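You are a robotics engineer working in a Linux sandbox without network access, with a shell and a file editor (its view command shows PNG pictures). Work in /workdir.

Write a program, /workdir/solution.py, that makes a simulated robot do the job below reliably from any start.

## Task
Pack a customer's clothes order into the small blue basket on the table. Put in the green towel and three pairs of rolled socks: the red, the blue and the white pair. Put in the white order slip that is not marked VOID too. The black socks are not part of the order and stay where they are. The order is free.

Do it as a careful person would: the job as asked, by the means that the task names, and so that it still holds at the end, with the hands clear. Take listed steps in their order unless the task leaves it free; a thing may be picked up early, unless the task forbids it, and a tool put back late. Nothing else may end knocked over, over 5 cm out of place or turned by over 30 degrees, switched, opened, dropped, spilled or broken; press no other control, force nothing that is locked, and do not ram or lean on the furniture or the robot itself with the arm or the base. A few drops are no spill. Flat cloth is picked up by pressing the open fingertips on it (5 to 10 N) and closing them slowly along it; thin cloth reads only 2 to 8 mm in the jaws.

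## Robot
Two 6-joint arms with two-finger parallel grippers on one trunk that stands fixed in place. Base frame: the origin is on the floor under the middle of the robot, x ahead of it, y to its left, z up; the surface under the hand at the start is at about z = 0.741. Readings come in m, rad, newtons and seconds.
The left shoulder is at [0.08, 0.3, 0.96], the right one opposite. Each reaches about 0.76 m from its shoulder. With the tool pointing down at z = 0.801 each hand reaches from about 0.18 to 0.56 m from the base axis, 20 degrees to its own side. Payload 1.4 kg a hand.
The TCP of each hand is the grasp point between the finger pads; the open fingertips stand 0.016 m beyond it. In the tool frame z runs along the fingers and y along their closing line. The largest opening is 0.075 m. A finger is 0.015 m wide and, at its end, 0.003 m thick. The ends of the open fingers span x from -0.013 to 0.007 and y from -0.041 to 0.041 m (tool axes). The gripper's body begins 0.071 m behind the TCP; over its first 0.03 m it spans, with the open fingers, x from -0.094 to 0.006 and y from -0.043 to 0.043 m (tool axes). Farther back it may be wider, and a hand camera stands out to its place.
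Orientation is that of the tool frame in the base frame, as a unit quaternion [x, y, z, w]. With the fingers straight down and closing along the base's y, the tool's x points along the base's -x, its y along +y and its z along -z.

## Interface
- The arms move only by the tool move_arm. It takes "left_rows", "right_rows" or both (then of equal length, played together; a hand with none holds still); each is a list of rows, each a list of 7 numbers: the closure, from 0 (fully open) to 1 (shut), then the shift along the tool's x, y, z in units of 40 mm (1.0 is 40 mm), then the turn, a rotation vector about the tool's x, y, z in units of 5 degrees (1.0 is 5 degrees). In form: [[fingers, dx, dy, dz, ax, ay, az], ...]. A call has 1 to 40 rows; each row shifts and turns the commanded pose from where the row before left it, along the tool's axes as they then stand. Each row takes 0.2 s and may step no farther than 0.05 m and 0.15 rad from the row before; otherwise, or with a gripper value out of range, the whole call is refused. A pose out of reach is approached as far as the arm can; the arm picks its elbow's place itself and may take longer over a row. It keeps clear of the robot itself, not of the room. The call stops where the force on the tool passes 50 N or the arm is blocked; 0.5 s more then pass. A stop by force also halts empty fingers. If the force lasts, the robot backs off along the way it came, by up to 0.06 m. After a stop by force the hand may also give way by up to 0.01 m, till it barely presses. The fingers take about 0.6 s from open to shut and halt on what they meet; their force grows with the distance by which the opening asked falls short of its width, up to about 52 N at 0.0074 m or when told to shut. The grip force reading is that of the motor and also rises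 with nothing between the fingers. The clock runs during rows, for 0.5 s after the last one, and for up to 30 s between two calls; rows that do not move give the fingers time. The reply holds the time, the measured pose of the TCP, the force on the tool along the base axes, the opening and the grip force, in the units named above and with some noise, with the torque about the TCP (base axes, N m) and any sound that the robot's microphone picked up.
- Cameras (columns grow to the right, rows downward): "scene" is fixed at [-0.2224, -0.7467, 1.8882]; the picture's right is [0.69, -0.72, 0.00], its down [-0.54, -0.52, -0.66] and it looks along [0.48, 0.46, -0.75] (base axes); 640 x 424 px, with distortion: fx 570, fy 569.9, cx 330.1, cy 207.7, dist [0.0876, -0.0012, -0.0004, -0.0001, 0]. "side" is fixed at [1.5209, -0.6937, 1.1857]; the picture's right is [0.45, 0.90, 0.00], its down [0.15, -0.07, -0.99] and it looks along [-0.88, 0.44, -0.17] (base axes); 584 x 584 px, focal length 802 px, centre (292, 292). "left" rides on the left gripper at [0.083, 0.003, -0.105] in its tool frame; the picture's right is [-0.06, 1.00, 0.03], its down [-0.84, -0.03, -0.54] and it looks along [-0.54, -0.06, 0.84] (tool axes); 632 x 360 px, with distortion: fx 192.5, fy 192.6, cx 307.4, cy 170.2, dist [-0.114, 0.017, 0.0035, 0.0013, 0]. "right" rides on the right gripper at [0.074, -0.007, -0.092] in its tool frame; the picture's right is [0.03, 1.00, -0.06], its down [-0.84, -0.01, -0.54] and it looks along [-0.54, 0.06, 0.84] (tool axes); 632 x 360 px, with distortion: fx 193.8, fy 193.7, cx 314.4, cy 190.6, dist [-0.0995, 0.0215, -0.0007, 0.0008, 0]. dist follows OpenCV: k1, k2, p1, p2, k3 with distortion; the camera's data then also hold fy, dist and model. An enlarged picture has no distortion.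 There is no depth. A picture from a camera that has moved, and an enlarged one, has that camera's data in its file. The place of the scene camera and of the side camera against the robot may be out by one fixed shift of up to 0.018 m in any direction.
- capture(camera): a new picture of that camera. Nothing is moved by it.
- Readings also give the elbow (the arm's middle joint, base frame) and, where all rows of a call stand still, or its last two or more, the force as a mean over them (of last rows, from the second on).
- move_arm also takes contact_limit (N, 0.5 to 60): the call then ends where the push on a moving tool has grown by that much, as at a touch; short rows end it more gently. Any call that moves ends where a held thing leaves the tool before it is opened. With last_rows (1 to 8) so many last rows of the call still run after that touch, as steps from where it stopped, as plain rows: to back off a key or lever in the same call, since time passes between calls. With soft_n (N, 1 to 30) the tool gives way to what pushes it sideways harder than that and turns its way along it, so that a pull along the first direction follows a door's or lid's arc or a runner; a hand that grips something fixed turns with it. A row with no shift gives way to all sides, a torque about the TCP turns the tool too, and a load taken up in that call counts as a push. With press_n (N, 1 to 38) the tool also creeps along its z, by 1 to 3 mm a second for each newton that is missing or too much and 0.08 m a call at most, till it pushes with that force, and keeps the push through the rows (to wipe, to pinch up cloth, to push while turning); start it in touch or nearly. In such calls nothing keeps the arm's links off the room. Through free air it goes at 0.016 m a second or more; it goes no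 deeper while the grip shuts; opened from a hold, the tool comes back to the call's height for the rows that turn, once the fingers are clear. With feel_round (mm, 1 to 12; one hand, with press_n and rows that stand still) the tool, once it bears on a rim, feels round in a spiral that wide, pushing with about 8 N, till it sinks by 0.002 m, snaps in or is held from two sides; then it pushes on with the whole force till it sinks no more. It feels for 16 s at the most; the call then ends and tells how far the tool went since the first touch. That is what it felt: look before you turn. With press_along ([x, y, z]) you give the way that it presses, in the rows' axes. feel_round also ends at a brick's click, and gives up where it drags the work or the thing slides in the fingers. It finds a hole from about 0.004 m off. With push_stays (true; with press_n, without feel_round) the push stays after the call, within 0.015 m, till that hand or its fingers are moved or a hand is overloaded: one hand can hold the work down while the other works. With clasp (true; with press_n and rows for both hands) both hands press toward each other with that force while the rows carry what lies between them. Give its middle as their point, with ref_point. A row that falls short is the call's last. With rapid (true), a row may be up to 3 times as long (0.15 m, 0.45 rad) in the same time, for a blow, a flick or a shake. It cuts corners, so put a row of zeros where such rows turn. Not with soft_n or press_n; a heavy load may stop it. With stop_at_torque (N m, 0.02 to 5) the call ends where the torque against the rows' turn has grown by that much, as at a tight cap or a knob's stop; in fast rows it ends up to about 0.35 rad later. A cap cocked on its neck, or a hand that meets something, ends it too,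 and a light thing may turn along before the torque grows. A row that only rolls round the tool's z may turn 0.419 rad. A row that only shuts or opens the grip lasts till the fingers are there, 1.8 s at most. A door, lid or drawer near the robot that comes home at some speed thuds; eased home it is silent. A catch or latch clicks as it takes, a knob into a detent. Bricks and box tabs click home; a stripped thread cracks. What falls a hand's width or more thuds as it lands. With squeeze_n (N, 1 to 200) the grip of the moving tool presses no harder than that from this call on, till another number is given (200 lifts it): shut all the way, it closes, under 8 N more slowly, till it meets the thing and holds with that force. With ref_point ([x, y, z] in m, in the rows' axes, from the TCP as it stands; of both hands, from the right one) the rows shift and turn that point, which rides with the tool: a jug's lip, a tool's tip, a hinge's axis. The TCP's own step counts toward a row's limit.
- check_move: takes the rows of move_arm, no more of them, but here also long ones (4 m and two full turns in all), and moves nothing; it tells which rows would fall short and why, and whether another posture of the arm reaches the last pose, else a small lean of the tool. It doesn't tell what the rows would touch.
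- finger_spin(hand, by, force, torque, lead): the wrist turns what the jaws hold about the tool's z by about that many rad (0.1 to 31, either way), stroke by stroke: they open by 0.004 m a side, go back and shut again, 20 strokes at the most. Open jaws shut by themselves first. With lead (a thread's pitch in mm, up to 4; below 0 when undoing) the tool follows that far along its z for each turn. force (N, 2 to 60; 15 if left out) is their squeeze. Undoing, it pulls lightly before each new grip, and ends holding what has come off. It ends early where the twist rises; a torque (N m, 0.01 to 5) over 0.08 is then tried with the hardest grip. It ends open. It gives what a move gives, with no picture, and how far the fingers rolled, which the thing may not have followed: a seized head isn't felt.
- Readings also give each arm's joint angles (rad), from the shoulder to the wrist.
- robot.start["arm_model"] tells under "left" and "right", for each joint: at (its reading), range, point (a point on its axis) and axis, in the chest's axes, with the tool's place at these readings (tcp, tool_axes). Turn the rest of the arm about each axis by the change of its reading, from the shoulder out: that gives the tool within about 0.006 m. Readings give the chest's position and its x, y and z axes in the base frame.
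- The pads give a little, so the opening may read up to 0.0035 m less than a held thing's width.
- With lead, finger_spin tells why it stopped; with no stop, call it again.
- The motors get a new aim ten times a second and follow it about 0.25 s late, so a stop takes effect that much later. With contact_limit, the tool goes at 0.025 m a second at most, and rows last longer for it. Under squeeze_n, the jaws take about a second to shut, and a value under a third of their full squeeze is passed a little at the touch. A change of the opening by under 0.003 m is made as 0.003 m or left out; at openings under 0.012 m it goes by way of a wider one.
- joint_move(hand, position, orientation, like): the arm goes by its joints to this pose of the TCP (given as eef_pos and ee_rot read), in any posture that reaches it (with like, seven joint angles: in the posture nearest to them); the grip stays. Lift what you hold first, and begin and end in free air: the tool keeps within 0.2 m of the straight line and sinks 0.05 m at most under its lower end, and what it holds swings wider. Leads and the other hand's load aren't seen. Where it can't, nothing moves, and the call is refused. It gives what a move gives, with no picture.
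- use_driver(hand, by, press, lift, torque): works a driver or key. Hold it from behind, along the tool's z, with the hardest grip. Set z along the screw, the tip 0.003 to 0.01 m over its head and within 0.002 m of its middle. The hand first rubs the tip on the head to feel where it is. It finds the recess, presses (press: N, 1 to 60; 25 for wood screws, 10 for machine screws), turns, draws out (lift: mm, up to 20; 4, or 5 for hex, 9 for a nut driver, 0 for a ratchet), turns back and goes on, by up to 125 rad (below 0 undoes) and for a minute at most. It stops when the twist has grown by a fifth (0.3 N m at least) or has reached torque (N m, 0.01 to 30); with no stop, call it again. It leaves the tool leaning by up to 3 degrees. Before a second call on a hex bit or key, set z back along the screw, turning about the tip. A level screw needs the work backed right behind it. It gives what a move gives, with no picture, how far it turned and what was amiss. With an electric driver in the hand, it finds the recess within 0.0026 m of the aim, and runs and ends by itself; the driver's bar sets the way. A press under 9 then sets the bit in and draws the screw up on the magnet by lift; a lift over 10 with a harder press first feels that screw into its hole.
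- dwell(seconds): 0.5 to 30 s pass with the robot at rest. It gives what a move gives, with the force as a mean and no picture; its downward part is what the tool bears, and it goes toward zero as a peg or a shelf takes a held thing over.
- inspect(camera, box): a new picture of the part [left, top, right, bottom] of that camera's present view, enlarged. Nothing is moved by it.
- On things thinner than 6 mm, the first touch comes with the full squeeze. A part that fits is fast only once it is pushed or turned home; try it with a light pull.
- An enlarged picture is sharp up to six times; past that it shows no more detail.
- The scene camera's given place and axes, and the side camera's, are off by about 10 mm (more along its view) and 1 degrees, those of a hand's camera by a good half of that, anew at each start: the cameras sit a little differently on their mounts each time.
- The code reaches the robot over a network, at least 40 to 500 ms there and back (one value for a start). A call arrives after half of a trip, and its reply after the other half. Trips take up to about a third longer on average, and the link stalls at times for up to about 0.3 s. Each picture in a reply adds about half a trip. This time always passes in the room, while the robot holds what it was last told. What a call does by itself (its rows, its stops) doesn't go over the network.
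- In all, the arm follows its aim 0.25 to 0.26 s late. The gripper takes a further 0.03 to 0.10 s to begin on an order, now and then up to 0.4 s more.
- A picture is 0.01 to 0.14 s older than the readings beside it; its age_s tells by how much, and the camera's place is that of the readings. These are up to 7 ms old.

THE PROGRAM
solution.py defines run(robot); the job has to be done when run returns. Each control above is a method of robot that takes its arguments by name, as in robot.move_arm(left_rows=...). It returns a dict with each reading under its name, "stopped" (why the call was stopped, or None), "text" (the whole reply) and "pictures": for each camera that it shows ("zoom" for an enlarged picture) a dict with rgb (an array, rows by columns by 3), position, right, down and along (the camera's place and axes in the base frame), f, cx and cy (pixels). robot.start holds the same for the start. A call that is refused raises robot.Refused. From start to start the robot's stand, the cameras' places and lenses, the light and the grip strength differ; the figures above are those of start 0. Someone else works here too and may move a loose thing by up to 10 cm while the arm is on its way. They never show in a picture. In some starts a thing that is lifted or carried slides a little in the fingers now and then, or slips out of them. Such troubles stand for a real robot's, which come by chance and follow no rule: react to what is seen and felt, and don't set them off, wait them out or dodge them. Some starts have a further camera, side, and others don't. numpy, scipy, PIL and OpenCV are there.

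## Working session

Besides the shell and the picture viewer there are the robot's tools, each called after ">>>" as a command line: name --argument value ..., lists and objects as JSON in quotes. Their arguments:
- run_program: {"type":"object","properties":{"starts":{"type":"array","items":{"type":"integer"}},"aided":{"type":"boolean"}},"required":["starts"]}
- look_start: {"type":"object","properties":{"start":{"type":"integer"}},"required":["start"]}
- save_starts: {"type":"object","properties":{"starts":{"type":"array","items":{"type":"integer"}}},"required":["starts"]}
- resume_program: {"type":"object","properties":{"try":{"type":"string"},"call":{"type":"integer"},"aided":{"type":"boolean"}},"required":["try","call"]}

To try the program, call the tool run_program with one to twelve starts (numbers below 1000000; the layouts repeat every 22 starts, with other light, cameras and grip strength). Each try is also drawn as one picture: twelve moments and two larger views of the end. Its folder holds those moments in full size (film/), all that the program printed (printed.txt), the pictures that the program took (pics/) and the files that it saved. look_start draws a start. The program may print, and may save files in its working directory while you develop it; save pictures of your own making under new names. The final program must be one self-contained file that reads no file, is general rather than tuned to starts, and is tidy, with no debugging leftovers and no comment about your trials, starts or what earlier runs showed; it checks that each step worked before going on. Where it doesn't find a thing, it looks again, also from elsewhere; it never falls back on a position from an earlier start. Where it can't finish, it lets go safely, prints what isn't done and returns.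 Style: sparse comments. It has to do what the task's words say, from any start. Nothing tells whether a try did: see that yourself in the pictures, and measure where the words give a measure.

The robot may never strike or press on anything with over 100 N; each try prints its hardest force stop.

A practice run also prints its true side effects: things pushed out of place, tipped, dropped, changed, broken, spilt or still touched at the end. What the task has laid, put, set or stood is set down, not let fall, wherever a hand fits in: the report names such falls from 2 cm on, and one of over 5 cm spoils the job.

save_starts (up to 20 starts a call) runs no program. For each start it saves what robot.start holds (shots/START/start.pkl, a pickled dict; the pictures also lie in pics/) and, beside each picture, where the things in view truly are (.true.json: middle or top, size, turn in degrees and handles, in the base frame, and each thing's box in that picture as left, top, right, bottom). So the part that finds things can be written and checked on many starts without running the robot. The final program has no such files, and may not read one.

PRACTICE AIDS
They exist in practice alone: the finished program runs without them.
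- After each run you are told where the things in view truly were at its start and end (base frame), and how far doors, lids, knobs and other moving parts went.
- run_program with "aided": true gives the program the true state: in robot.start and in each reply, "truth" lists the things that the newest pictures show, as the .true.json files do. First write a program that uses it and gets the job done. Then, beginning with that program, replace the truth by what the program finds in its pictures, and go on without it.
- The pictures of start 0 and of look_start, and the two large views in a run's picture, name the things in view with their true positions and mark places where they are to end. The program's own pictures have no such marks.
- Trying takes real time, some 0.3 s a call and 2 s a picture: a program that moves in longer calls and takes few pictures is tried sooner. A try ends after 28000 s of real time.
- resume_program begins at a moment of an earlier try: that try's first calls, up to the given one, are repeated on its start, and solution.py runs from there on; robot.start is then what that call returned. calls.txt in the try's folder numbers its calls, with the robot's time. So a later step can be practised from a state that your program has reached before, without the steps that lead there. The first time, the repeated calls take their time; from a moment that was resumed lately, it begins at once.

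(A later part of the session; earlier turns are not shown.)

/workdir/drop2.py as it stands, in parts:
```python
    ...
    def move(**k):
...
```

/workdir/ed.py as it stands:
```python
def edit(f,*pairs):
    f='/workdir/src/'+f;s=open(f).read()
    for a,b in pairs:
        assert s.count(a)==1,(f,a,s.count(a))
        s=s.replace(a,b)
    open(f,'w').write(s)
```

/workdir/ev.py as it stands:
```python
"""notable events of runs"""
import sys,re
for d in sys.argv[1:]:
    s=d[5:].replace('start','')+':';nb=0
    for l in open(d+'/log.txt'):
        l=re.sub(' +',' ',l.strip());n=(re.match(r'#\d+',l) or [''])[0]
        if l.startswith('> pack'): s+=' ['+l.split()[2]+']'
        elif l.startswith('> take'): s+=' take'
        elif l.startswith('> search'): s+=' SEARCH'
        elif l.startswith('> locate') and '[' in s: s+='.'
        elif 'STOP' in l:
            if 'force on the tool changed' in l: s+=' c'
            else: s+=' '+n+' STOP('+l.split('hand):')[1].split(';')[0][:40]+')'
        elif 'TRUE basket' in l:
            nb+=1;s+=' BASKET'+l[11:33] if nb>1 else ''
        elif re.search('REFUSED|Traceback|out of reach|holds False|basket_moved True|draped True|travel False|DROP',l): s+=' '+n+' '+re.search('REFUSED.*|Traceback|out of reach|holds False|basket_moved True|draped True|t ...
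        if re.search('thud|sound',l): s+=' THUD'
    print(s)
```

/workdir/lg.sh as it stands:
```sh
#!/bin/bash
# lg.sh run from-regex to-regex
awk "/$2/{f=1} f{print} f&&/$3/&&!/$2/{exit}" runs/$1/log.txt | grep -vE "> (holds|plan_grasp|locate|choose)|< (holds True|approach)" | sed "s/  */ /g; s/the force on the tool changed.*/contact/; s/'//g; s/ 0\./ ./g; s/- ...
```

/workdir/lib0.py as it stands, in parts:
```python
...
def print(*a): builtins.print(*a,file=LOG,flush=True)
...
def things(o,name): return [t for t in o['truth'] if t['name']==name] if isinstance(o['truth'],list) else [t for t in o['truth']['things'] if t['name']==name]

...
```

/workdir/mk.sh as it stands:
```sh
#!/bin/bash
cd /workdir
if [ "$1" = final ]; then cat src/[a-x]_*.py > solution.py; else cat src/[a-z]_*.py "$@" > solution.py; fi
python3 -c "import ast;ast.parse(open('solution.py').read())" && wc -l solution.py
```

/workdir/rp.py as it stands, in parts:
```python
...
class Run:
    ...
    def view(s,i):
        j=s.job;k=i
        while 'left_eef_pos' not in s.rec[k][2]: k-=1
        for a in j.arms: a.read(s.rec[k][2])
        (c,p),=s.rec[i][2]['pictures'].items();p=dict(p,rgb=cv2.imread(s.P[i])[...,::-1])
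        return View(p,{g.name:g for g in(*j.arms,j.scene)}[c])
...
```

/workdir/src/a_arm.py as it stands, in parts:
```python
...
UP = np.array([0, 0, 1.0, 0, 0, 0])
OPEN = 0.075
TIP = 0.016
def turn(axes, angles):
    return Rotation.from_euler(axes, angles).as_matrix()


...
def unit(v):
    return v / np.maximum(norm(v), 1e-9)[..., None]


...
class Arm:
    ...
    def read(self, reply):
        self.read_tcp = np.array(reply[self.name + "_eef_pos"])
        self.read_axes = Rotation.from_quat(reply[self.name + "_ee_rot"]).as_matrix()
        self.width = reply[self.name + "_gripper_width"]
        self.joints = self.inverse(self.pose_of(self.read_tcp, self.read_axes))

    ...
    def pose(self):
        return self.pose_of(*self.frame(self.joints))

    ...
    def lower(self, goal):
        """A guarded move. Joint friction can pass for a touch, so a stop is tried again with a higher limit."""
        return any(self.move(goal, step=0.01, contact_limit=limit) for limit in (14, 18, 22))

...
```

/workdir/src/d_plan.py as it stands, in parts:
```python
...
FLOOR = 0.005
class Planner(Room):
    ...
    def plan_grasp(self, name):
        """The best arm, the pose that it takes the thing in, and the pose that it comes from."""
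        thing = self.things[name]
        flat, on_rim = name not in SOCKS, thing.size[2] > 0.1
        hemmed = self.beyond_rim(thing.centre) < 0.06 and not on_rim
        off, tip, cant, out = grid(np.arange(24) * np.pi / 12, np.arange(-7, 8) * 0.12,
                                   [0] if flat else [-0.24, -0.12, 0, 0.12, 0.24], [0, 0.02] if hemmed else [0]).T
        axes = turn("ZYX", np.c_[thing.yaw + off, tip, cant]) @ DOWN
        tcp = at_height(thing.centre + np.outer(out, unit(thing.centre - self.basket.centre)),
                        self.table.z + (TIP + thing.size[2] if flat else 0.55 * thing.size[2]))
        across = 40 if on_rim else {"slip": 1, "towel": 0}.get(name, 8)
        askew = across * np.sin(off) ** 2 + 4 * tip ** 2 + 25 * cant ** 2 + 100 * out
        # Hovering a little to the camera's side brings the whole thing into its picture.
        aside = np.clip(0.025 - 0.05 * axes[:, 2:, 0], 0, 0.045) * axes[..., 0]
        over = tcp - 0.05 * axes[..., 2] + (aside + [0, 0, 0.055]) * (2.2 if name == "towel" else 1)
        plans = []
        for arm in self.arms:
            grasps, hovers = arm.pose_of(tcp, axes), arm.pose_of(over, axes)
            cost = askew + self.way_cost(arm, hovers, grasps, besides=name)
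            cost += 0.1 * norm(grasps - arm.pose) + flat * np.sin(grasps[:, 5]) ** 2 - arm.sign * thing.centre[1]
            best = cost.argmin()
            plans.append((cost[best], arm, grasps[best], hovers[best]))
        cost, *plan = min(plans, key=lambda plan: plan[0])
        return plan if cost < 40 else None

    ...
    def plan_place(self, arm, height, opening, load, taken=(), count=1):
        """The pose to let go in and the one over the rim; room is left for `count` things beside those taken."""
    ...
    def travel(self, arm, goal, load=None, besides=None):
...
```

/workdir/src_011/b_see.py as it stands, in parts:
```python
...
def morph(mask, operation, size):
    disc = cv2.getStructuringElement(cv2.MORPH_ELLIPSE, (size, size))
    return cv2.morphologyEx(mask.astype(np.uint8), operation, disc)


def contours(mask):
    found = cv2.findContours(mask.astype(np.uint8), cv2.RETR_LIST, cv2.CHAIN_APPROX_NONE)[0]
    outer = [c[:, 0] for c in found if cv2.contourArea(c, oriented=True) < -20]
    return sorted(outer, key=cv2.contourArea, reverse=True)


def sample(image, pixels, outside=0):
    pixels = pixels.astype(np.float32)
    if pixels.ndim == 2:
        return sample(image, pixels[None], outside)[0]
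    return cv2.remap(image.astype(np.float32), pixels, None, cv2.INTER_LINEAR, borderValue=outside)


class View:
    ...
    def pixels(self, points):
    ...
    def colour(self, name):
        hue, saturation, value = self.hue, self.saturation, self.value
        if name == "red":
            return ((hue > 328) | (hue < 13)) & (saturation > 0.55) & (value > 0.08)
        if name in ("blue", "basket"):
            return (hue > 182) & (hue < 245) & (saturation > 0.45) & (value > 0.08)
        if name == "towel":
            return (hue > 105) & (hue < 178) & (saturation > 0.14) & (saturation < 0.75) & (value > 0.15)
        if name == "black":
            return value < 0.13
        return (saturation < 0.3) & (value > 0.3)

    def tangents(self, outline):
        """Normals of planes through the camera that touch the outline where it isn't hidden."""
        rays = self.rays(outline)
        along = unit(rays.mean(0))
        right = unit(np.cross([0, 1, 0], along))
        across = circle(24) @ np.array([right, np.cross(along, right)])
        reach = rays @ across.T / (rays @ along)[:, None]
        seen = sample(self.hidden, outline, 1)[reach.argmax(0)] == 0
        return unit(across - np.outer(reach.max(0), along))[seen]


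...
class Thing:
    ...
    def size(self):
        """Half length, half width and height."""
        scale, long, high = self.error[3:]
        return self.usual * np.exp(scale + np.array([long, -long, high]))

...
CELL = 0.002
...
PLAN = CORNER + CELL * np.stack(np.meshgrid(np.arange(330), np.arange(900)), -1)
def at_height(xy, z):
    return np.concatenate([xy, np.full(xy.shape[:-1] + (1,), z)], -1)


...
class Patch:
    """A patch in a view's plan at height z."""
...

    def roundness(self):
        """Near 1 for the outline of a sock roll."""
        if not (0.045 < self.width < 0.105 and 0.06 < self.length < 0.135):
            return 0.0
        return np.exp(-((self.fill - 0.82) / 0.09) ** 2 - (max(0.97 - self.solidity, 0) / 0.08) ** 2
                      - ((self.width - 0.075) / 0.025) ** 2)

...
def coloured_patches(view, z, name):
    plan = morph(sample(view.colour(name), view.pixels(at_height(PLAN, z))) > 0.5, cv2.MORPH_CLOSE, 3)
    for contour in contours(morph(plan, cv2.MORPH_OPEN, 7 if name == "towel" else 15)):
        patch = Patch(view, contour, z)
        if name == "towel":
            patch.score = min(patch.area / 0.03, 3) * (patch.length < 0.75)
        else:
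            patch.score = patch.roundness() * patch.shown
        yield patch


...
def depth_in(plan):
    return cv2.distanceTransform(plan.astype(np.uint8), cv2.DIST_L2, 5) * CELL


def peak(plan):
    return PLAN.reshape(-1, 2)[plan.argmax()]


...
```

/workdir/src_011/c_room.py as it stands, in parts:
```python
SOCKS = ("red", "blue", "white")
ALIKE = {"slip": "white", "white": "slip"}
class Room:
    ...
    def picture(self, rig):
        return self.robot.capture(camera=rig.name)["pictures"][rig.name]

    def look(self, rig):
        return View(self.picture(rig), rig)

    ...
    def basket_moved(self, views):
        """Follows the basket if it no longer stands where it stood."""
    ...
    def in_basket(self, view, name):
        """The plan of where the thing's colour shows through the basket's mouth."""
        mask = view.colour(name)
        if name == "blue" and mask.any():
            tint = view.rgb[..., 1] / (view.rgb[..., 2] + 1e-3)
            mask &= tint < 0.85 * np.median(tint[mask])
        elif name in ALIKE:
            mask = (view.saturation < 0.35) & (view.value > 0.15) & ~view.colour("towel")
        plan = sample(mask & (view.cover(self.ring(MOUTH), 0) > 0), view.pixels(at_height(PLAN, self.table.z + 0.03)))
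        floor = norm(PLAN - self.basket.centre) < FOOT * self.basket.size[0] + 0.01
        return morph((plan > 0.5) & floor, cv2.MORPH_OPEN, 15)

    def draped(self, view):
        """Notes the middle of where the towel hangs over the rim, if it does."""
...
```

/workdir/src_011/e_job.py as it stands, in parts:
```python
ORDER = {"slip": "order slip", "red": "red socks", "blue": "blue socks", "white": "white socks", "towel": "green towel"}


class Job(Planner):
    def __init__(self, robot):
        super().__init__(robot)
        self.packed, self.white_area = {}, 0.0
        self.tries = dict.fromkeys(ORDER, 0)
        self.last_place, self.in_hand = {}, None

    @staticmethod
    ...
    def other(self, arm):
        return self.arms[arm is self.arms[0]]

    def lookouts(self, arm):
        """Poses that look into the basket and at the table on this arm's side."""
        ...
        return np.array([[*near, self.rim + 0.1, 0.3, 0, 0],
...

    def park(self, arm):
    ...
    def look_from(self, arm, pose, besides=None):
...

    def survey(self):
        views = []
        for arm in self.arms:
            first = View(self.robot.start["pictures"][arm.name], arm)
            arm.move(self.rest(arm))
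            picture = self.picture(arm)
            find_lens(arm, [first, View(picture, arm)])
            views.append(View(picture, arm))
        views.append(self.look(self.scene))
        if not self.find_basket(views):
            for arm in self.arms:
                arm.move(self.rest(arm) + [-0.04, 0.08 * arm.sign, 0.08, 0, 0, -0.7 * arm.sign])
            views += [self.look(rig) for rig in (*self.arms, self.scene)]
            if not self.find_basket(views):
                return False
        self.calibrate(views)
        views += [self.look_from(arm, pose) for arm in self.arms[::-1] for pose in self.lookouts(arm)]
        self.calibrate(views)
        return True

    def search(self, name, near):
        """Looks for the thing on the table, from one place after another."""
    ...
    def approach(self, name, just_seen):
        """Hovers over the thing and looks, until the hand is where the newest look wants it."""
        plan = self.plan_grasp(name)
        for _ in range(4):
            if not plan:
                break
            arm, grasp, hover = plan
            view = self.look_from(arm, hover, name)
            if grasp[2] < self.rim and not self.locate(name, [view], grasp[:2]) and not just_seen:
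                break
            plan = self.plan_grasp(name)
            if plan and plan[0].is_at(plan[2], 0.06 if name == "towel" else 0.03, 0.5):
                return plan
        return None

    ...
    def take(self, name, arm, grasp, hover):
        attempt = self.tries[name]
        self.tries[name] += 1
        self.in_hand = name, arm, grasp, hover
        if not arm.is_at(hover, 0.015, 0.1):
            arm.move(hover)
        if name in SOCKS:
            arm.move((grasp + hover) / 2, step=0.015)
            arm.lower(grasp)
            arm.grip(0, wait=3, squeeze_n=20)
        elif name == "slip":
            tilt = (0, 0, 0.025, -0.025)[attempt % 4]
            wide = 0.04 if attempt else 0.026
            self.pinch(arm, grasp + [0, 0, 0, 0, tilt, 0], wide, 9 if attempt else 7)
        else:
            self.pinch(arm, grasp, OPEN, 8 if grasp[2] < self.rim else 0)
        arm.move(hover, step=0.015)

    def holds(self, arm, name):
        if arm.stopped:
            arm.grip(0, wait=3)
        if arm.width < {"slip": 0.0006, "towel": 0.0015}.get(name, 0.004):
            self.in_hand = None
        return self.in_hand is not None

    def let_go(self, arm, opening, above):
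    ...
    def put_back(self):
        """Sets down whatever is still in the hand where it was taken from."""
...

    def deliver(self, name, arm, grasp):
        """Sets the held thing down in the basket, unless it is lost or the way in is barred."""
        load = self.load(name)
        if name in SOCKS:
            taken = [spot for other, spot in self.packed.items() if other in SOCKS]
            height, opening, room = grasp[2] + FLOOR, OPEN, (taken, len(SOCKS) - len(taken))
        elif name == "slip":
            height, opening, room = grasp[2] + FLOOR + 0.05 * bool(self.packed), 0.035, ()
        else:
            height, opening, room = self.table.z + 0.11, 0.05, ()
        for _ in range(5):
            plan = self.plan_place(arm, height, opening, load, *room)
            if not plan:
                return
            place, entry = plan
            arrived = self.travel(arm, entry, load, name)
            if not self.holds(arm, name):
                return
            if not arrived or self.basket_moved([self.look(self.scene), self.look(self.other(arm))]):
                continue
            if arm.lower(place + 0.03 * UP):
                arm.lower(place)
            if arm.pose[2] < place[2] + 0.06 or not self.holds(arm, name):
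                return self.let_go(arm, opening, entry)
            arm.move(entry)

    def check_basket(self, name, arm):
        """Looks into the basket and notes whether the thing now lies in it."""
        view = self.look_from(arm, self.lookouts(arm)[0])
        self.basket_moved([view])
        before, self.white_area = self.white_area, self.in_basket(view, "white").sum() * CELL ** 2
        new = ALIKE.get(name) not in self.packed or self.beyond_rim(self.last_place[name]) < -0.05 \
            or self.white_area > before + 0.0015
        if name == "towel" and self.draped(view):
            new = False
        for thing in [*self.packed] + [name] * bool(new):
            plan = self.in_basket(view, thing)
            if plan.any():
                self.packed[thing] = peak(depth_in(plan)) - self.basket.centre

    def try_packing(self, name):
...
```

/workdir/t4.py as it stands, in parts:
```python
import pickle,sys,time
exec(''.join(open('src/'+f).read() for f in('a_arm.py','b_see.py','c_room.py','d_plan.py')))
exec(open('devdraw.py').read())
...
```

```bash
cd /workdir && python3 - <<'E'
from ed import edit
edit('d_plan.py',
('''        tcp = at_height(thing.centre + np.outer(out, unit(thing.centre - self.basket.centre)),
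                        self.table.z + (TIP + thing.size[2] if flat else 0.55 * thing.size[2]))
''','''        tcp = at_height(thing.centre + np.outer(out, unit(thing.centre - self.basket.centre)), self.table.z)
        tcp += [0, 0, TIP + thing.size[2]] if flat else [0, 0, thing.size[2] / 2] + 0.006 * axes[..., 2]
'''),
('''        askew = across * np.sin(off) ** 2 + 4 * tip ** 2 + 25 * cant ** 2 + 100 * out
''','''        camera_low = np.maximum(-axes[:, 2, 0], 0)
        askew = across * np.sin(off) ** 2 + 4 * tip ** 2 + 25 * cant ** 2 + 100 * out + 8 * camera_low ** 2
'''))
edit('b_see.py',
('''    def roundness(self):
        """Near 1 for the outline of a sock roll."""
        if not (0.045 < self.width < 0.105 and 0.06 < self.length < 0.135):
''','''    def roundness(self, longest=0.135):
        """Near 1 for the outline of a sock roll."""
        if not (0.045 < self.width < 0.105 and 0.06 < self.length < longest):
'''),
('''    plan = morph(sample(view.colour(name), view.pixels(at_height(PLAN, z))) > 0.5, cv2.MORPH_CLOSE, 3)
    for contour in contours(morph(plan, cv2.MORPH_OPEN, 7 if name == "towel" else 15)):
        patch = Patch(view, contour, z)
        if name == "towel":
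            patch.score = min(patch.area / 0.03, 3) * (patch.length < 0.75)
        else:
            patch.score = patch.roundness() * patch.shown
        yield patch
''','''    for mask, trust in [(view.colour(name), 1)] + ([(view.deep_blue(), 0.6)] if name == "blue" else []):
        plan = morph(sample(mask, view.pixels(at_height(PLAN, z))) > 0.5, cv2.MORPH_CLOSE, 3)
        for contour in contours(morph(plan, cv2.MORPH_OPEN, 7 if name == "towel" else 15)):
            patch = Patch(view, contour, z)
            if name == "towel":
                patch.score = min(patch.area / 0.03, 3) * (patch.length < 0.75)
            else:
                patch.score = trust * patch.roundness(0.18) * patch.shown
            yield patch
'''),
('''    def tangents(self, outline):
''','''    def deep_blue(self):
        """Tells the socks' blue from the basket's, which is greener and fills more of the picture."""
        mask = self.colour("blue")
        tint = self.rgb[..., 1] / (self.rgb[..., 2] + 1e-3)
        return mask & (tint < 0.85 * np.median(tint[mask])) if mask.any() else mask

    def tangents(self, outline):
'''),
('''        if name == "black":
            return value < 0.13
        return (saturation < 0.3) & (value > 0.3)
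''','''        if name == "black":
            return value < 0.13
        return (saturation < 0.35) & (value > 0.15) & ~self.colour("towel")
'''))
edit('c_room.py',
('''        mask = view.colour(name)
        if name == "blue" and mask.any():
            tint = view.rgb[..., 1] / (view.rgb[..., 2] + 1e-3)
            mask &= tint < 0.85 * np.median(tint[mask])
        elif name in ALIKE:
            mask = (view.saturation < 0.35) & (view.value > 0.15) & ~view.colour("towel")
''','''        mask = view.deep_blue() if name == "blue" else view.colour(name)
'''))
edit('e_job.py',
('''        arm.move(hover, step=0.015)

''','''        gripped = arm.width
        arm.move(hover, step=0.015)
        if name in SOCKS and self.holds(arm, name) and arm.width < 0.78 * gripped:
            self.put_back()

'''),
('{"slip": 0.0006,','{"slip": 0.0003,'),
('''            if not self.holds(arm, name):
                return
''','''            if not arrived and not self.holds(arm, name):
                return
'''),
('''height, opening, room = grasp[2] + FLOOR, OPEN, (taken''','''height, opening, room = grasp[2] + FLOOR + 0.005, OPEN, (taken'''))
E
grep -n 'colour(' src/*.py | cut -c1-120; python3 t12.py 013_start307:56:red 013_start311:91:blue; grep -h -B2 "holds False" runs/01*/log.txt | grep -o " w [0-9.-]*" | sort | uniq -c; python3 t4.py 0 1 2 3 4 5 6 7 8 9 10 11 12 13 14 15 16 17 18 19 20 21 | grep slip | cut -c1-170 | sed 's/  */ /g'
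```

```text
src/b_see.py:108:    def colour(self, name):
src/b_see.py:118:        return (saturation < 0.35) & (value > 0.15) & ~self.colour("towel")
src/b_see.py:122:        mask = self.colour("blue")
src/b_see.py:352:    for mask, trust in [(view.colour(name), 1)] + ([(view.deep_blue(), 0.6)] if name == "blue" else [])
src/b_see.py:392:    blobs = contours(morph(view.colour("basket"), cv2.MORPH_CLOSE, 3))
src/c_room.py:127:        mask = view.deep_blue() if name == "blue" else view.colour(name)
src/c_room.py:134:        green = np.all([sample(view.colour("towel"), view.pixels(self.ring(part))) > 0.5
013_start307:56:red [(array([ 0.388, -0.276]), 0.89, 0.136, 0.081, 0.8, 1.0)] 1 cam [ 0.224 -0.38   0.157]
013_start311:91:blue [(array([ 0.457, -0.282]), 0.57, 0.124, 0.07, 0.81, 1.0)] 1 cam [ 0.504 -0.481  0.169]
     42  w 0.0
      1  w 0.0001
      1  w 0.0002
      1  w 0.0005
0 slip r [-0. 0. 0.22] red r [-0.01 0.12 1.66] blue r [-0.01 0.12 1.64] white r [-0. 0. -0.79] towel l [-0. 0. -0.01] t0.7
1 slip r [-0. 0. 0.2] red r [-0.02 0.24 1.67] blue r [-0.21 0.44 -1.11] white r [-0. 0. -0.84] towel l [-0. 0. 0.11] t0.7
2 slip r [-0. 0. 0.03] red r [ 0.03 0.12 -1.83] blue r [ 0.03 0.48 -1.63] white r [-0. 0. -1.48] towel l [-0. 0. -0.04] t0.8
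3 slip r [-0. 0. 0.28] red r [0. 0.24 1.57] blue r [-0.13 0.46 -1.28] white r [-0. 0. -1.05] towel l [-0. 0. 0.02] t0.7
4 slip r [-0. 0. 0.1] red r [0.07 0.26 1.77] blue r [-0.15 0.46 -1.24] white r [-0. 0. -1.] towel l [-0. 0. -0.] t0.8
5 slip r [0.12 0. 0.03] red r [0.14 0.23 1.46] blue r [-0.12 0.47 -1.31] white r [-0. 0. -1.15] towel l [0.12 0. 0.04] t0.7
6 slip r [0.12 0. 0.03] red r [0.02 0.12 1.43] blue r [0.01 0.12 1.45] white r [-0. 0. -1.05] towel l [-0. 0. 0.05] t0.7
7 slip r [0.24 0.03 0.13] red r [0.11 0.13 1.62] blue r [-0.02 0.24 1.66] white r [-0. 0. -0.96] towel l [-0. 0. 0.] t0.6
8 slip r [-0. 0. 0.16] red r [ 0.03 0.12 -1.84] blue r [ 0.01 0.36 -1.59] white r [-0.12 -0.03 -1.29] towel l [-0. 0. -0.15] t0.8
9 slip r [-0. 0. 0.04] red r [-0. 0. -1.61] blue r [-0.05 0.36 -1.41] white r [-0. 0. -1.13] towel l [0.12 0.01 0.07] t0.7
10 slip r [0.12 0.02 0.17] red r [0.11 0.13 1.65] blue r [-0.19 0.44 -1.14] white r [-0. 0. -0.96] towel l [ 0.12 -0.01 -0.07] t0.6
11 slip r [0.24 0.04 0.17] red r [0.11 0.13 1.66] blue r [-0.19 0.44 -1.14] white r [-0. 0. -0.95] towel l [ 0.12 -0.01 -0.1 ] t0.7
12 slip r [-0. 0. 0.19] red r [-0.01 0.12 1.64] blue r [-0.02 0.24 1.68] white r [-0. 0. -0.82] towel l [-0. 0. -0.05] t0.7
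13 slip r [0.24 0.03 0.12] red r [-0.03 0.24 1.7 ] blue r [-0.17 0.45 -1.19] white r [-0. 0. -1.01] towel l [-0. 0. 0.38] t0.6
14 slip r [-0. 0. 0.01] red r [ 0.12 -0. -1.6 ] blue r [-0.09 0.47 -1.36] white r [-0. 0. -1.14] towel l [-0. 0. -0.09] t0.8
15 slip r [-0. 0. 0.03] red r [ 0.12 -0. -1.61] blue r [-0.05 0.36 -1.42] white r [-0. 0. -1.1] towel l [-0. 0. 0.01] t0.8
16 slip r [0.12 0.01 0.09] red r [0.13 0.23 1.49] blue r [-0.01 0.48 -1.54] white r [-0. 0. -1.35] towel l [-0. 0. 0.01] t0.7
17 slip r [-0. 0. 0.08] red r [0.12 0.24 1.55] blue r [-0.15 0.46 -1.24] white r [-0. 0. -1.] towel l [-0. 0. 0.04] t0.8
18 slip r [-0. 0. 0.03] red r [0.14 0.23 1.45] blue r [-0.12 0.47 -1.3 ] white r [-0. 0. -1.06] towel l [-0. 0. -0.03] t0.8
19 slip r [0.24 0.01 0.03] red r [-0.01 0.24 1.59] blue r [-0.13 0.46 -1.29] white r [-0. 0. -1.09] towel l [-0. 0. 0.05] t0.7
20 slip r [-0. 0. 0.22] red r [0.17 0.2 1.31] blue r [0.03 0.24 1.43] white r [-0. 0. -1.14] towel l [-0. 0. 0.1] t0.8
21 slip r [-0. 0. 0.01] red r [0.04 0.24 1.4 ] blue r [0.03 0.24 1.46] white r [-0. 0. -1.11] towel l [-0. 0. 0.05] t0.7
```

```bash
cd /workdir && python3 - <<'E'
from ed import edit
s=open('src/e_job.py').read()
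a=s.index('    def deliver(self');
s=s[:a]+'''    def deliver(self, name, arm, grasp):
        """True if the thing was set down in the basket; False if it was lost or the way in is barred."""
        load = self.load(name)
        if name in SOCKS:
            taken = [spot for other, spot in self.packed.items() if other in SOCKS]
            height, opening, room = grasp[2] + FLOOR + 0.005, OPEN, (taken, len(SOCKS) - len(taken))
        elif name == "slip":
            height, opening, room = grasp[2] + FLOOR + 0.05 * bool(self.packed), 0.035, ()
        else:
            height, opening, room = self.table.z + 0.11, 0.05, ()
        for _ in range(5):
            plan = self.plan_place(arm, height, opening, load, *room)
            if not plan or not self.holds(arm, name):
                break
            place, entry = plan
            if not self.travel(arm, entry, load, name) or self.watch_basket(arm):
                continue
            if arm.lower(place + 0.03 * UP):
                arm.lower(place)
            held = self.holds(arm, name)
            if arm.pose[2] < place[2] + 0.06 or not held:
                self.let_go(arm, opening, entry)
                return held
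            arm.move(entry)
        return False

    def check_basket(self, name, arm, set_down):
        """Looks into the basket and notes whether the thing now lies in it."""
        view = self.look_from(arm, self.lookouts(arm)[0])
        self.basket_moved([view])
        before, self.white_area = self.white_area, self.in_basket(view, "white").sum() * CELL ** 2
        if name == "towel":
            new = not self.draped(view)
        else:
            new = ALIKE.get(name) not in self.packed or set_down or self.white_area > before + 0.0015
        for thing in [*self.packed, name] if new else [*self.packed]:
            plan = self.in_basket(view, thing)
            if plan.any():
                self.packed[thing] = peak(depth_in(plan)) - self.basket.centre

    def try_packing(self, name):
        """One try at finding the thing and putting it in. False if it isn't to be found."""
        lost = name not in self.things
        if lost and not self.search(name, self.last_place.get(name)):
            return False
        plan = self.approach(name, just_seen=lost)
        self.last_place[name] = self.things[name].centre
        if not plan:
            del self.things[name]
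            return True
        arm, grasp, hover = plan
        self.take(name, arm, grasp, hover)
        if self.holds(arm, name):
            del self.things[name]
            set_down = self.deliver(name, arm, grasp)
            self.put_back()
            self.last_place[name] = (grasp[:2] + arm.pose[:2]) / 2
            self.check_basket(name, arm, set_down)
        return True

    def pack(self, name):
        for _ in range(5):
            try:
                self.put_back()
                if name in self.packed or not self.try_packing(name):
                    return
            except (self.robot.Refused, ValueError, cv2.error) as error:
                print(f"Packing the {ORDER[name]} broke off: {error}")

    def pack_order(self):
        # The slip goes to the bottom and the towel on top; what was hemmed in gets a second turn.
        for name in 2 * ["slip", *SOCKS] + 2 * ["towel"]:
            self.pack(name)
        self.put_back()
        for arm in self.arms:
            self.park(arm)


def run(robot):
    job = Job(robot)
    try:
        if job.survey():
            job.pack_order()
        else:
            print("The blue basket was not found.")
    except robot.Refused as error:
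        print(f"The robot refused a move: {error}")
    left = [label for name, label in ORDER.items() if name not in job.packed]
    print("Not packed: " + ", ".join(left) if left else "The order is packed.")
'''
open('src/e_job.py','w').write(s)
edit('e_job.py',
('''    def survey(self):
''','''    def watch_basket(self, busy_arm):
        return self.basket_moved([self.look(self.scene), self.look(self.other(busy_arm))])

    def survey(self):
'''),
('''            view = self.look_from(arm, hover, name)
''','''            view = self.look_from(arm, hover, name)
            self.watch_basket(arm)
'''),
('''        self.in_hand = name, arm, grasp, hover
''','''        self.in_hand = name, arm, grasp, hover
        if name not in SOCKS:
            self.rumpled.add(name)
'''),
('''ORDER = {"slip": "order slip", "red": "red socks", "blue": "blue socks", "white": "white socks", "towel": "green towel"}
''','''ORDER = {"slip": "order slip", "red": "red socks", "blue": "blue socks", "white": "white socks",
         "towel": "green towel"}
'''))
E
./mk.sh
```

```text
1192 solution.py
```

>>> run_program --starts '[307,312,313,314,315,316,317,318]' --aided true

```text
start 307: the program ran to its end; ended at 327 s after 120 calls; force stops 0; side effects: none; picture: runs/014_start307/film.png
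truly, at the start (base frame, m): order slip middle [0.507, -0.425, 0.732], its own corners [[0.566, -0.473, 0.731], [0.572, -0.385, 0.731], [0.448, -0.377, 0.731], [0.443, -0.465, 0.731]], 100% lying open; small basket middle [0.463, 0.009, 0.84], turned 90.0 degrees; green towel middle [0.456, 0.381, 0.737], its own corners [[0.306, 0.225, 0.734], [0.304, 0.535, 0.734], [0.304, 0.535, 0.74], [0.306, 0.225, 0.74]], 53% lying open; rolled socks middle [0.32, -0.262, 0.757]; rolled socks middle [0.465, -0.261, 0.757]; rolled socks middle [0.321, -0.386, 0.757]; rolled socks middle [0.364, -0.551, 0.757]
truly, at the end (base frame, m): order slip middle [0.475, 0.012, 0.744], its own corners [[0.453, 0.076, 0.759], [0.408, 0.023, 0.736], [0.494, -0.056, 0.736], [0.545, 0.009, 0.746]], 80% lying open; small basket middle [0.463, 0.009, 0.84], turned 90.0 degrees; green towel middle [0.457, 0.0, 0.807], its own corners [[0.41, 0.017, 0.787], [0.444, 0.003, 0.785], [0.436, 0.023, 0.789], [0.371, 0.03, 0.765]], 16% lying open; rolled socks middle [0.499, 0.063, 0.762]; rolled socks middle [0.485, -0.052, 0.762]; rolled socks middle [0.41, 0.007, 0.761]; rolled socks middle [0.364, -0.551, 0.757]
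The order is packed.

start 312: the program ran to its end; ended at 400 s after 161 calls; force stops 0; side effects: none; picture: runs/014_start312/film.png
truly, at the start (base frame, m): order slip middle [0.467, -0.457, 0.681], its own corners [[0.518, -0.506, 0.681], [0.53, -0.425, 0.681], [0.415, -0.408, 0.681], [0.403, -0.49, 0.681]], 100% lying open; small basket middle [0.457, -0.048, 0.784], turned 86.0 degrees; green towel middle [0.478, 0.301, 0.686], its own corners [[0.327, 0.166, 0.684], [0.348, 0.456, 0.684], [0.348, 0.456, 0.689], [0.327, 0.166, 0.689]], 53% lying open; rolled socks middle [0.304, -0.291, 0.705]; rolled socks middle [0.439, -0.301, 0.705]; rolled socks middle [0.295, -0.407, 0.705]; rolled socks middle [0.323, -0.565, 0.705]; folded pyjama trousers middle [0.8, -0.298, 0.782]; striped scarf middle [0.817, -0.28, 0.821], its own corners [[0.662, -0.273, 0.796], [0.749, -0.141, 0.786], [0.749, -0.139, 0.802], [0.657, -0.272, 0.817]], 26% lying open; clear plastic bag middle [0.824, -0.305, 0.769]; folded joggers middle [0.808, -0.295, 0.753]; folded jumper middle [0.804, -0.308, 0.726]
truly, at the end (base frame, m): order slip middle [0.456, -0.051, 0.691], its own corners [[0.439, 0.014, 0.693], [0.392, -0.032, 0.696], [0.465, -0.12, 0.686], [0.523, -0.063, 0.686]], 89% lying open; small basket middle [0.457, -0.048, 0.784], turned 86.0 degrees; green towel middle [0.469, -0.047, 0.742], its own corners [[0.456, -0.018, 0.689], [0.492, -0.012, 0.688], [0.495, -0.011, 0.693], [0.452, -0.033, 0.692]], 16% lying open; rolled socks middle [0.47, 0.044, 0.71]; rolled socks middle [0.515, -0.066, 0.71]; rolled socks middle [0.422, -0.078, 0.71]; rolled socks middle [0.323, -0.565, 0.705]
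The order is packed.

start 313: the program ran to its end; ended at 301 s after 120 calls; force stops 0; side effects: none; picture: runs/014_start313/film.png
truly, at the start (base frame, m): order slip middle [0.525, -0.441, 0.654], its own corners [[0.574, -0.488, 0.653], [0.586, -0.411, 0.653], [0.476, -0.394, 0.653], [0.464, -0.471, 0.653]], 100% lying open; small basket middle [0.521, -0.051, 0.746], turned 85.0 degrees; green towel middle [0.545, 0.281, 0.658], its own corners [[0.399, 0.154, 0.656], [0.423, 0.431, 0.656], [0.423, 0.431, 0.661], [0.399, 0.154, 0.661]], 53% lying open; rolled socks middle [0.372, -0.281, 0.676]; rolled socks middle [0.501, -0.292, 0.676]; rolled socks middle [0.362, -0.391, 0.676]
truly, at the end (base frame, m): order slip middle [0.523, -0.053, 0.663], its own corners [[0.496, 0.001, 0.66], [0.461, -0.055, 0.658], [0.558, -0.106, 0.659], [0.583, -0.039, 0.661]], 82% lying open; small basket middle [0.521, -0.051, 0.746], turned 85.0 degrees; green towel middle [0.529, -0.061, 0.719], its own corners [[0.566, -0.008, 0.705], [0.603, -0.045, 0.688], [0.598, -0.031, 0.705], [0.544, -0.002, 0.684]], 14% lying open; rolled socks middle [0.586, -0.014, 0.68]; rolled socks middle [0.513, -0.09, 0.681]; rolled socks middle [0.5, -0.002, 0.683]; rolled socks middle [0.387, -0.542, 0.676]
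truly, parts that move: tape holder's roller turns from -3600 (shut) to 3600 (open) degrees: -3600 at the start, -3600 to -3600 on the way, -3600 at the end
The order is packed.

start 314: the program ran to its end; ended at 334 s after 120 calls; force stops 0; side effects: none; picture: runs/014_start314/film.png
truly, at the start (base frame, m): order slip middle [0.523, -0.44, 0.741], its own corners [[0.586, -0.484, 0.74], [0.586, -0.395, 0.74], [0.46, -0.395, 0.74], [0.46, -0.484, 0.74]], 100% lying open; small basket middle [0.45, -0.003, 0.84], turned 94.0 degrees; green towel middle [0.418, 0.373, 0.746], its own corners [[0.277, 0.205, 0.743], [0.255, 0.519, 0.743], [0.255, 0.519, 0.749], [0.278, 0.205, 0.749]], 53% lying open; rolled socks middle [0.323, -0.287, 0.766]; rolled socks middle [0.469, -0.276, 0.766]; rolled socks middle [0.332, -0.412, 0.766]; rolled socks middle [0.386, -0.577, 0.766]
truly, at the end (base frame, m): order slip middle [0.405, -0.039, 0.752], its own corners [[0.37, 0.026, 0.748], [0.339, -0.046, 0.771], [0.428, -0.108, 0.753], [0.478, -0.035, 0.745]], 86% lying open; small basket middle [0.45, -0.003, 0.84], turned 94.0 degrees; green towel middle [0.434, -0.016, 0.81], its own corners [[0.398, -0.003, 0.748], [0.405, 0.004, 0.748], [0.415, 0.048, 0.805], [0.393, 0.008, 0.748]], 15% lying open; rolled socks middle [0.533, 0.009, 0.771]; rolled socks middle [0.426, 0.051, 0.771]; rolled socks middle [0.474, -0.049, 0.771]; rolled socks middle [0.386, -0.577, 0.766]
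The order is packed.

start 315: the program ran to its end; ended at 331 s after 122 calls; force stops 0; side effects: none; picture: runs/014_start315/film.png
truly, at the start (base frame, m): order slip middle [0.545, -0.506, 0.725], its own corners [[0.604, -0.554, 0.725], [0.61, -0.467, 0.725], [0.486, -0.458, 0.725], [0.48, -0.545, 0.725]], 100% lying open; small basket middle [0.504, -0.073, 0.831], turned 90.0 degrees; green towel middle [0.499, 0.299, 0.73], its own corners [[0.349, 0.144, 0.728], [0.349, 0.453, 0.728], [0.349, 0.453, 0.734], [0.349, 0.144, 0.734]], 53% lying open; rolled socks middle [0.359, -0.342, 0.75]; rolled socks middle [0.504, -0.342, 0.75]; rolled socks middle [0.359, -0.466, 0.75]; rolled socks middle [0.401, -0.631, 0.75]
truly, at the end (base frame, m): order slip middle [0.466, -0.084, 0.736], its own corners [[0.519, -0.041, 0.739], [0.435, -0.021, 0.74], [0.42, -0.141, 0.742], [0.504, -0.14, 0.737]], 89% lying open; small basket middle [0.504, -0.073, 0.831], turned 90.0 degrees; green towel middle [0.517, -0.081, 0.788], its own corners [[0.487, -0.143, 0.733], [0.464, -0.128, 0.741], [0.411, -0.086, 0.789], [0.513, -0.201, 0.733]], 17% lying open; rolled socks middle [0.574, -0.115, 0.755]; rolled socks middle [0.502, -0.009, 0.757]; rolled socks middle [0.449, -0.085, 0.762]; rolled socks middle [0.401, -0.631, 0.75]
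The order is packed.

start 316: the program ran to its end; ended at 358 s after 128 calls; force stops 0; side effects: none; picture: runs/014_start316/film.png
truly, at the start (base frame, m): order slip middle [0.43, -0.367, 0.745], its own corners [[0.488, -0.42, 0.745], [0.5, -0.33, 0.745], [0.373, -0.314, 0.745], [0.361, -0.404, 0.745]], 100% lying open; small basket middle [0.413, 0.083, 0.851], turned 87.0 degrees; green towel middle [0.43, 0.468, 0.75], its own corners [[0.266, 0.316, 0.747], [0.284, 0.636, 0.747], [0.284, 0.636, 0.754], [0.266, 0.316, 0.754]], 53% lying open; rolled socks middle [0.248, -0.186, 0.771]; rolled socks middle [0.397, -0.195, 0.771]; rolled socks middle [0.241, -0.314, 0.771]; rolled socks middle [0.274, -0.487, 0.771]; folded pyjama trousers middle [0.794, -0.186, 0.858]; folded joggers middle [0.803, -0.183, 0.826]; clear plastic bag middle [0.821, -0.193, 0.843]; folded jumper middle [0.799, -0.197, 0.795]; striped scarf middle [0.813, -0.166, 0.901], its own corners [[0.642, -0.161, 0.873], [0.735, -0.014, 0.864], [0.735, -0.012, 0.881], [0.637, -0.16, 0.896]], 26% lying open; folded pyjama top middle [0.804, -0.189, 0.762]
truly, at the end (base frame, m): order slip middle [0.425, 0.101, 0.755], its own corners [[0.381, 0.162, 0.755], [0.354, 0.076, 0.753], [0.479, 0.05, 0.753], [0.492, 0.125, 0.757]], 89% lying open; small basket middle [0.413, 0.083, 0.851], turned 87.0 degrees; green towel middle [0.426, 0.075, 0.814], its own corners [[0.342, 0.094, 0.808], [0.375, 0.043, 0.753], [0.384, 0.088, 0.801], [0.284, 0.104, 0.752]], 16% lying open; rolled socks middle [0.457, 0.153, 0.776]; rolled socks middle [0.367, 0.125, 0.777]; rolled socks middle [0.446, 0.04, 0.776]; rolled socks middle [0.274, -0.487, 0.771]
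The order is packed.

start 317: the program ran to its end; ended at 318 s after 121 calls; force stops 0; side effects: none; picture: runs/014_start317/film.png
truly, at the start (base frame, m): order slip middle [0.488, -0.433, 0.743], its own corners [[0.543, -0.488, 0.742], [0.558, -0.4, 0.742], [0.434, -0.378, 0.742], [0.418, -0.466, 0.742]], 100% lying open; small basket middle [0.493, 0.012, 0.846], turned 84.0 degrees; green towel middle [0.529, 0.39, 0.748], its own corners [[0.359, 0.249, 0.745], [0.393, 0.564, 0.745], [0.393, 0.564, 0.751], [0.36, 0.249, 0.751]], 53% lying open; rolled socks middle [0.317, -0.246, 0.768]; rolled socks middle [0.464, -0.262, 0.768]; rolled socks middle [0.304, -0.372, 0.768]; rolled socks middle [0.328, -0.544, 0.768]
truly, at the end (base frame, m): order slip middle [0.516, 0.039, 0.751], its own corners [[0.495, 0.11, 0.75], [0.445, 0.058, 0.747], [0.528, -0.036, 0.747], [0.59, 0.027, 0.748]], 92% lying open; small basket middle [0.493, 0.012, 0.846], turned 84.0 degrees; green towel middle [0.491, 0.031, 0.807], its own corners [[0.486, 0.103, 0.76], [0.505, 0.084, 0.753], [0.509, 0.101, 0.79], [0.453, 0.075, 0.796]], 17% lying open; rolled socks middle [0.544, 0.079, 0.773]; rolled socks middle [0.538, -0.041, 0.773]; rolled socks middle [0.449, 0.041, 0.773]; rolled socks middle [0.328, -0.544, 0.768]
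The order is packed.

start 318: the program ran to its end; ended at 352 s after 122 calls; force stops 0; side effects: none; picture: runs/014_start318/film.png
truly, at the start (base frame, m): order slip middle [0.513, -0.513, 0.642], its own corners [[0.561, -0.562, 0.642], [0.575, -0.484, 0.642], [0.465, -0.465, 0.642], [0.452, -0.543, 0.642]], 100% lying open; small basket middle [0.516, -0.123, 0.729], turned 84.0 degrees; green towel middle [0.546, 0.208, 0.646], its own corners [[0.398, 0.084, 0.644], [0.426, 0.36, 0.644], [0.426, 0.36, 0.65], [0.398, 0.084, 0.65]], 53% lying open; rolled socks middle [0.363, -0.35, 0.664]; rolled socks middle [0.492, -0.363, 0.664]; rolled socks middle [0.352, -0.461, 0.664]
truly, at the end (base frame, m): order slip middle [0.537, -0.152, 0.65], its own corners [[0.521, -0.089, 0.649], [0.481, -0.129, 0.646], [0.542, -0.217, 0.654], [0.6, -0.167, 0.646]], 88% lying open; small basket middle [0.516, -0.123, 0.729], turned 84.0 degrees; green towel middle [0.524, -0.132, 0.703], its own corners [[0.502, -0.156, 0.695], [0.5, -0.127, 0.649], [0.481, -0.111, 0.648], [0.507, -0.198, 0.692]], 17% lying open; rolled socks middle [0.588, -0.154, 0.669]; rolled socks middle [0.533, -0.068, 0.668]; rolled socks middle [0.5, -0.174, 0.669]; rolled socks middle [0.373, -0.612, 0.664]
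truly, parts that move: tape holder's roller turns from -3600 (shut) to 3600 (open) degrees: -3600 at the start, -3600 to -3600 on the way, -3600 at the end
The order is packed.
```

```bash
cd /workdir && ./mk.sh final; python3 ev.py runs/014_* | sed 's/STOP( the held thing left the tool)/L/g'; python3 t13.py runs/014_*
```

```text
1122 solution.py
27
0.71 014_312 #112 tilt0.02 h25 [25.2 18.  18. ] [ 6  3 -6] [ 6  2 -5] [ 6  1 -5]
0.72 014_312 #85 tilt0.01 h25 [25.  18.  17.9] [ 6  3 -5] [ 6  2 -5] [ 6  1 -5]
0.74 014_312 #99 tilt0.02 h25 [25.  18.4 18.4] [ 4  3 -6] [ 4  2 -4] [ 5  1 -5]
0.79 014_312 #67 tilt0.49 h25 [22.6 17.8 17.8] [ 4  3 -4] [ 5  2 -3] [ 2  1 -7]
0.84 014_316 #67 tilt0.37 h23 [26.4 22.2 22.2] [ 1  2 -9] [ 4  1 -8] [ 1 -1 -6]
0.87 014_312 #125 tilt0.00 h25 [20.5 17.8 17.8] [ 9  3 -6] [ 9  1 -5] [10  4 -7]
0.89 014_314 #64 tilt0.12 h20 [24.8 22.4 22.1] [ 0 -2 -7] [-3  0 -5] [ 0 -2 -4]
0.89 014_313 #65 tilt0.48 h21 [18.6 16.8 16.6] [ 0  2 -4] [ 1  2 -3] [ 0  1 -7]
0.89 014_316 #48 tilt0.00 h24 [25.2 22.5 22.5] [ 5  4 -7] [ 4  2 -6] [ 1 -2 -5]
0.90 014_315 #47 tilt0.12 h20 [23.9 21.7 21.4] [-1 -1 -9] [-2  0 -8] [ 0  2 -6]
0.90 014_317 #66 tilt0.37 h23 [24.1 22.3 21.6] [ 2  0 -5] [ 4  0 -2] [ 2  0 -4]
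0.90 014_315 #65 tilt0.24 h24 [24.2 22.  21.7] [ 0  0 -6] [-1 -1 -3] [-3 -1 -3]
0.90 014_317 #85 tilt0.00 h22 [24.5 22.  22. ] [ 1  1 -5] [ 0  0 -2] [ 0 -1 -3]
0.95 014_318 #86 tilt0.00 h17 [18.7 17.7 17.7] [ 5 -5 -8] [ 2 -5 -5] [ -6 -13   7]Traceback (most recent call last):
  File "/workdir/ev.py", line 7, in <module>
    if l.startswith('> pack'): s+=' ['+l.split()[2]+']'
                                       ~~~~~~~~~^^^
IndexError: list index out of range
```

```bash
cd /workdir && sed -i "s/l.startswith('> pack')/l.startswith('> pack ')/" ev.py && sed -i "s/    print(s)/    print(s.replace(' [slip] [red] [blue] [white]','').replace('STOP( the held thing left the tool)','L').replace('  TRAVEL FALSE  HOLDS FALSE',''))/" ev.py && python3 ev.py runs/014_*; python3 - <<'E'
from ed import edit
edit('e_job.py',
('''        gripped = arm.width
        arm.move(hover, step=0.015)
        if name in SOCKS and self.holds(arm, name) and arm.width < 0.78 * gripped:
            self.put_back()
''','''        arm.move(hover, step=0.015)
        # A roll that reads this thin is held by its edge only.
        by_edge = name in SOCKS and self.holds(arm, name) and arm.width < 0.42 * self.things[name].size[1]
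        if by_edge and name not in self.regripped:
            self.regripped.add(name)
            self.put_back()
'''),
('''        self.last_place, self.in_hand = {}, None
''','''        self.last_place, self.regripped, self.in_hand = {}, set(), None
'''))
E
cat > t14.py <<'E'
from rp import *
for d in sys.argv[1:]:
    R=Run(d);j=R.job;o=[]
    W=[R.rec[i+1][2]['right_gripper_width'] for i,(n,k,_) in enumerate(R.rec) if k.get('squeeze_n')==20]
    T=R.rec[0][2].get('truth');z=''
    if T: T=T if isinstance(T,list) else T['things'];b=[t for t in T if t['name']=='small basket'][0];z='dz %.0f'%(1000*(j.table.z-b['foot_top_z'][0]))+' db %s'%(1000*(j.basket.centre-b['centre'][:2])).round()
    print(R.name,np.round(np.array(W)/j.things['red'].size[1],2),[round(float(j.things[n].size[1]),3) if n in j.things else None for n in (*SOCKS,'black')],z)
E
python3 t14.py runs/01[14]_* runs/013_start307
```

```text
014_307: [slip]. take c [red]. take c [blue]. take [white]. take c [towel]. take c [towel]
014_312: [slip]. take [red]. take c c c [blue]. take [white]. take  HOLDS FALSE. take  HOLDS FALSE. take  HOLDS FALSE. take c [towel]. take c [towel]
014_313: [slip]. take [red]. take [blue]. take c [white]. take c [towel]. take c [towel]
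014_314: [slip]. take [red]. take [blue]. take [white]. take [towel]. take c c [towel]
014_315: [slip]. take c [red]. take [blue]. take c [white]. take c c [towel]. take c [towel]
014_316: [slip]. take c [red]. take c [blue]. take [white].. take c [towel]. take #111 L #113 L [towel]
014_317: [slip]. take [red]. take c c [blue]. take c [white]. take c [towel]. take c [towel]
014_318: [slip]. take [red]. take c [blue]. take [white]. take [towel]. take c c [towel]
011_200 [0.55 0.55 0.53] [0.034, 0.034, 0.034, 0.034] 
011_201 [0.53 0.53 0.53] [0.034, 0.034, 0.034, 0.034] 
011_202 [0.54 0.5  0.54] [0.035, 0.035, 0.036, 0.036] 
011_203 [0.52 0.49 0.52] [0.033, 0.033, 0.032, 0.032] 
011_204 [0.59 0.59 0.58] [0.038, 0.038, 0.037, 0.038] 
011_205 [0.6  0.59 0.59] [0.037, 0.037, 0.038, 0.038] 
011_206 [0.58 0.55 0.56] [0.039, 0.038, 0.038, 0.039] 
011_207 [0.56 0.56 0.59] [0.038, 0.038, 0.038, 0.039] 
011_208 [0.43 0.52 0.44] [0.034, 0.034, 0.034, 0.034] 
011_209 [0.55 0.54 0.55] [0.034, 0.034, 0.034, 0.035] 
014_307 [0.59 0.58 0.58] [0.037, 0.037, 0.038, 0.037] dz 1 db [-2. -3.]
014_312 [0.54 0.5  0.51 0.52 0.51 0.5 ] [0.036, 0.035, 0.036, 0.036] dz -6 db [3. 0.]
014_313 [0.52 0.51 0.51] [0.033, 0.034, 0.033, 0.033] dz 0 db [-2.  1.]
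014_314 [0.59 0.6  0.59] [0.037, 0.038, 0.038, 0.039] dz 0 db [-3. -3.]
014_315 [0.58 0.59 0.57] [0.038, 0.038, 0.038, 0.038] dz -4 db [-3.  3.]
014_316 [0.57 0.56 0.57] [0.04, 0.038, 0.038, 0.039] dz -4 db [0. 0.]
014_317 [0.59 0.59 0.58] [0.038, 0.038, 0.037, 0.038] dz -1 db [-0.  1.]
014_318 [0.53 0.52 0.53] [0.033, 0.033, 0.034, 0.034] dz -1 db [-4. -2.]
013_307 [0.53 0.37 0.55 0.55 0.55 0.   0.51] [0.037, 0.037, 0.037, 0.037] dz 1 db [-3. -4.]
```

```bash
cd /workdir && sed -i 's/arm.width < 0.42 \*/arm.width < 0.44 */' src/e_job.py && ./lg.sh 013_start307 "DROP white" "> deliver" 170 | grep -vE "travel|put_back|load|basket_moved|try_packing" | head -40
```

```text
 DROP white 13/20 rim+0.02 z0.32
 #130 t352 r n7 [ .377 -.189 .317 .186 .108 -1.386] w .0002 g .1 F [-1.6, .0, -1.6] 
 TRUE sock [ .41 -.258 .765] {top_z: .801}
 #131 t353 r n3 [ .377 -.189 .317 .186 .108 -1.386] w .0002 g .1 F [-1.9, -.4, -1.1] 
 < holds False .0s
 > check_basket white right
 #132 t357 r n14 [ .358 -.07 .32 .306 . -.045] w .0749 g .1 F [-4.8, -3.8, -4.0] 
 #133 capture {camera: right}
 < check_basket None {slip: ([-.03 , -.005]), blue: ([.07 , .037])} .0077 .2s
 > search white [ .377 -.189]
 #134 t361 r n13 [ .414 -.388 .291 .171 -.011 1.192] w .0749 g .0 F [-7.1, 2.4, -4.1] 
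 #135 capture {camera: right}
 #136 t363 r n7 [ .296 -.423 .295 .115 -. .577] w .0749 g .1 F [5.8, -2.0, 3.7] 
 #137 capture {camera: right}
 #138 capture {camera: scene}
 < locate (array([ .412, -.238]), -1.49, e2.2, 2) .6s
 < search True .9s
 > approach white
 < plan_grasp [right [ .412 -.238 .763 .13 .463 1.285] [ .4 -.3 .842 .037 .479 1.49 ]] .3s
 #139 t368 r n11 [ .398 -.301 .115 .059 .478 1.463] w .0749 g .0 F [-3.0, -1.4, 2.5] 
 #140 capture {camera: right}
 < locate (array([ .436, -.156]), -.16, e2.1, 1) .2s
 < plan_grasp [right [ .433 -.176 .764 -.313 .569 -.695] [ .447 -.202 .859 -.348 .55 -.63 ]] .3s
 #141 t374 r n22 [ .445 -.202 .127 -.285 .547 -.626] w .0749 g .0 F [-2.8, .2, -.5] 
 #142 capture {camera: right}
 < locate [] .2s
 < plan_grasp [right [ .433 -.176 .764 -.313 .569 -.695] [ .447 -.202 .859 -.348 .55 -.63 ]] .3s
 > take white right [ .433 -.176 .764 -.313 .569 -.695] [ .447 -.202 .859 -.348 .55 -.63 ]
 #143 t376 r n4 [ .44 -.189 .083 -.324 .563 -.671] w .0749 g .0 F [-7.1, -.4, 2.4] 
 TRUE sock [ .408 -.257 .763] {top_z: .799}
 #144 t379 r n6 {contact_limit: 14} [ .435 -.175 .031 -.304 .584 -.708] w .0749 g .1 F [-.1, -1.0, .7] 
 TRUE sock [ .385 -.265 .764] {top_z: .801}
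 #145 t385 r n3 {squeeze_n: 20} [ .434 -.174 .027 -.311 .582 -.708] w .0 g 44.2 F [-2.7, -1.0, 1.7] 
 TRUE sock [ .389 -.272 .766] {top_z: .802}
 #146 t387 r n7 [ .444 -.199 .12 -.303 .552 -.642] w .0 g 44.2 F [10.2, -.4, -1.8] 
 < holds False .0s
 > approach white
 < plan_grasp [right [ .433 -.176 .764 -.313 .569 -.695] [ .447 -.202 .859 -.348 .55 -.63 ]] .3s
 #147 t389 r n1 [ .446 -.203 .127 -.284 .55 -.636] w .0749 g .0 F [4.2, -.4, -1.0] 
 #148 capture {camera: right}
```

```bash
cd /workdir && python3 t12.py 013_start307:135:white 013_start307:137:white 013_start307:140:white 013_start307:142:white
```

```text
013_start307:135:white [(array([ 0.408, -0.237]), 0.49, 0.084, 0.057, 0.81, 0.81)] 1 cam [ 0.366 -0.461  0.379]
013_start307:137:white [(array([ 0.416, -0.237]), 0.69, 0.086, 0.08, 0.77, 0.85)] 1 cam [ 0.207 -0.443  0.38 ]
013_start307:140:white [(array([ 0.431, -0.181]), 0.72, 0.067, 0.055, 0.79, 1.0), (array([0.424, 0.667]), 0.25, 0.122, 0.056, 0.79, 1.0)] 1 cam [ 0.382 -0.415  0.159]
013_start307:142:white [] 0 cam [ 0.404 -0.214  0.243]
```

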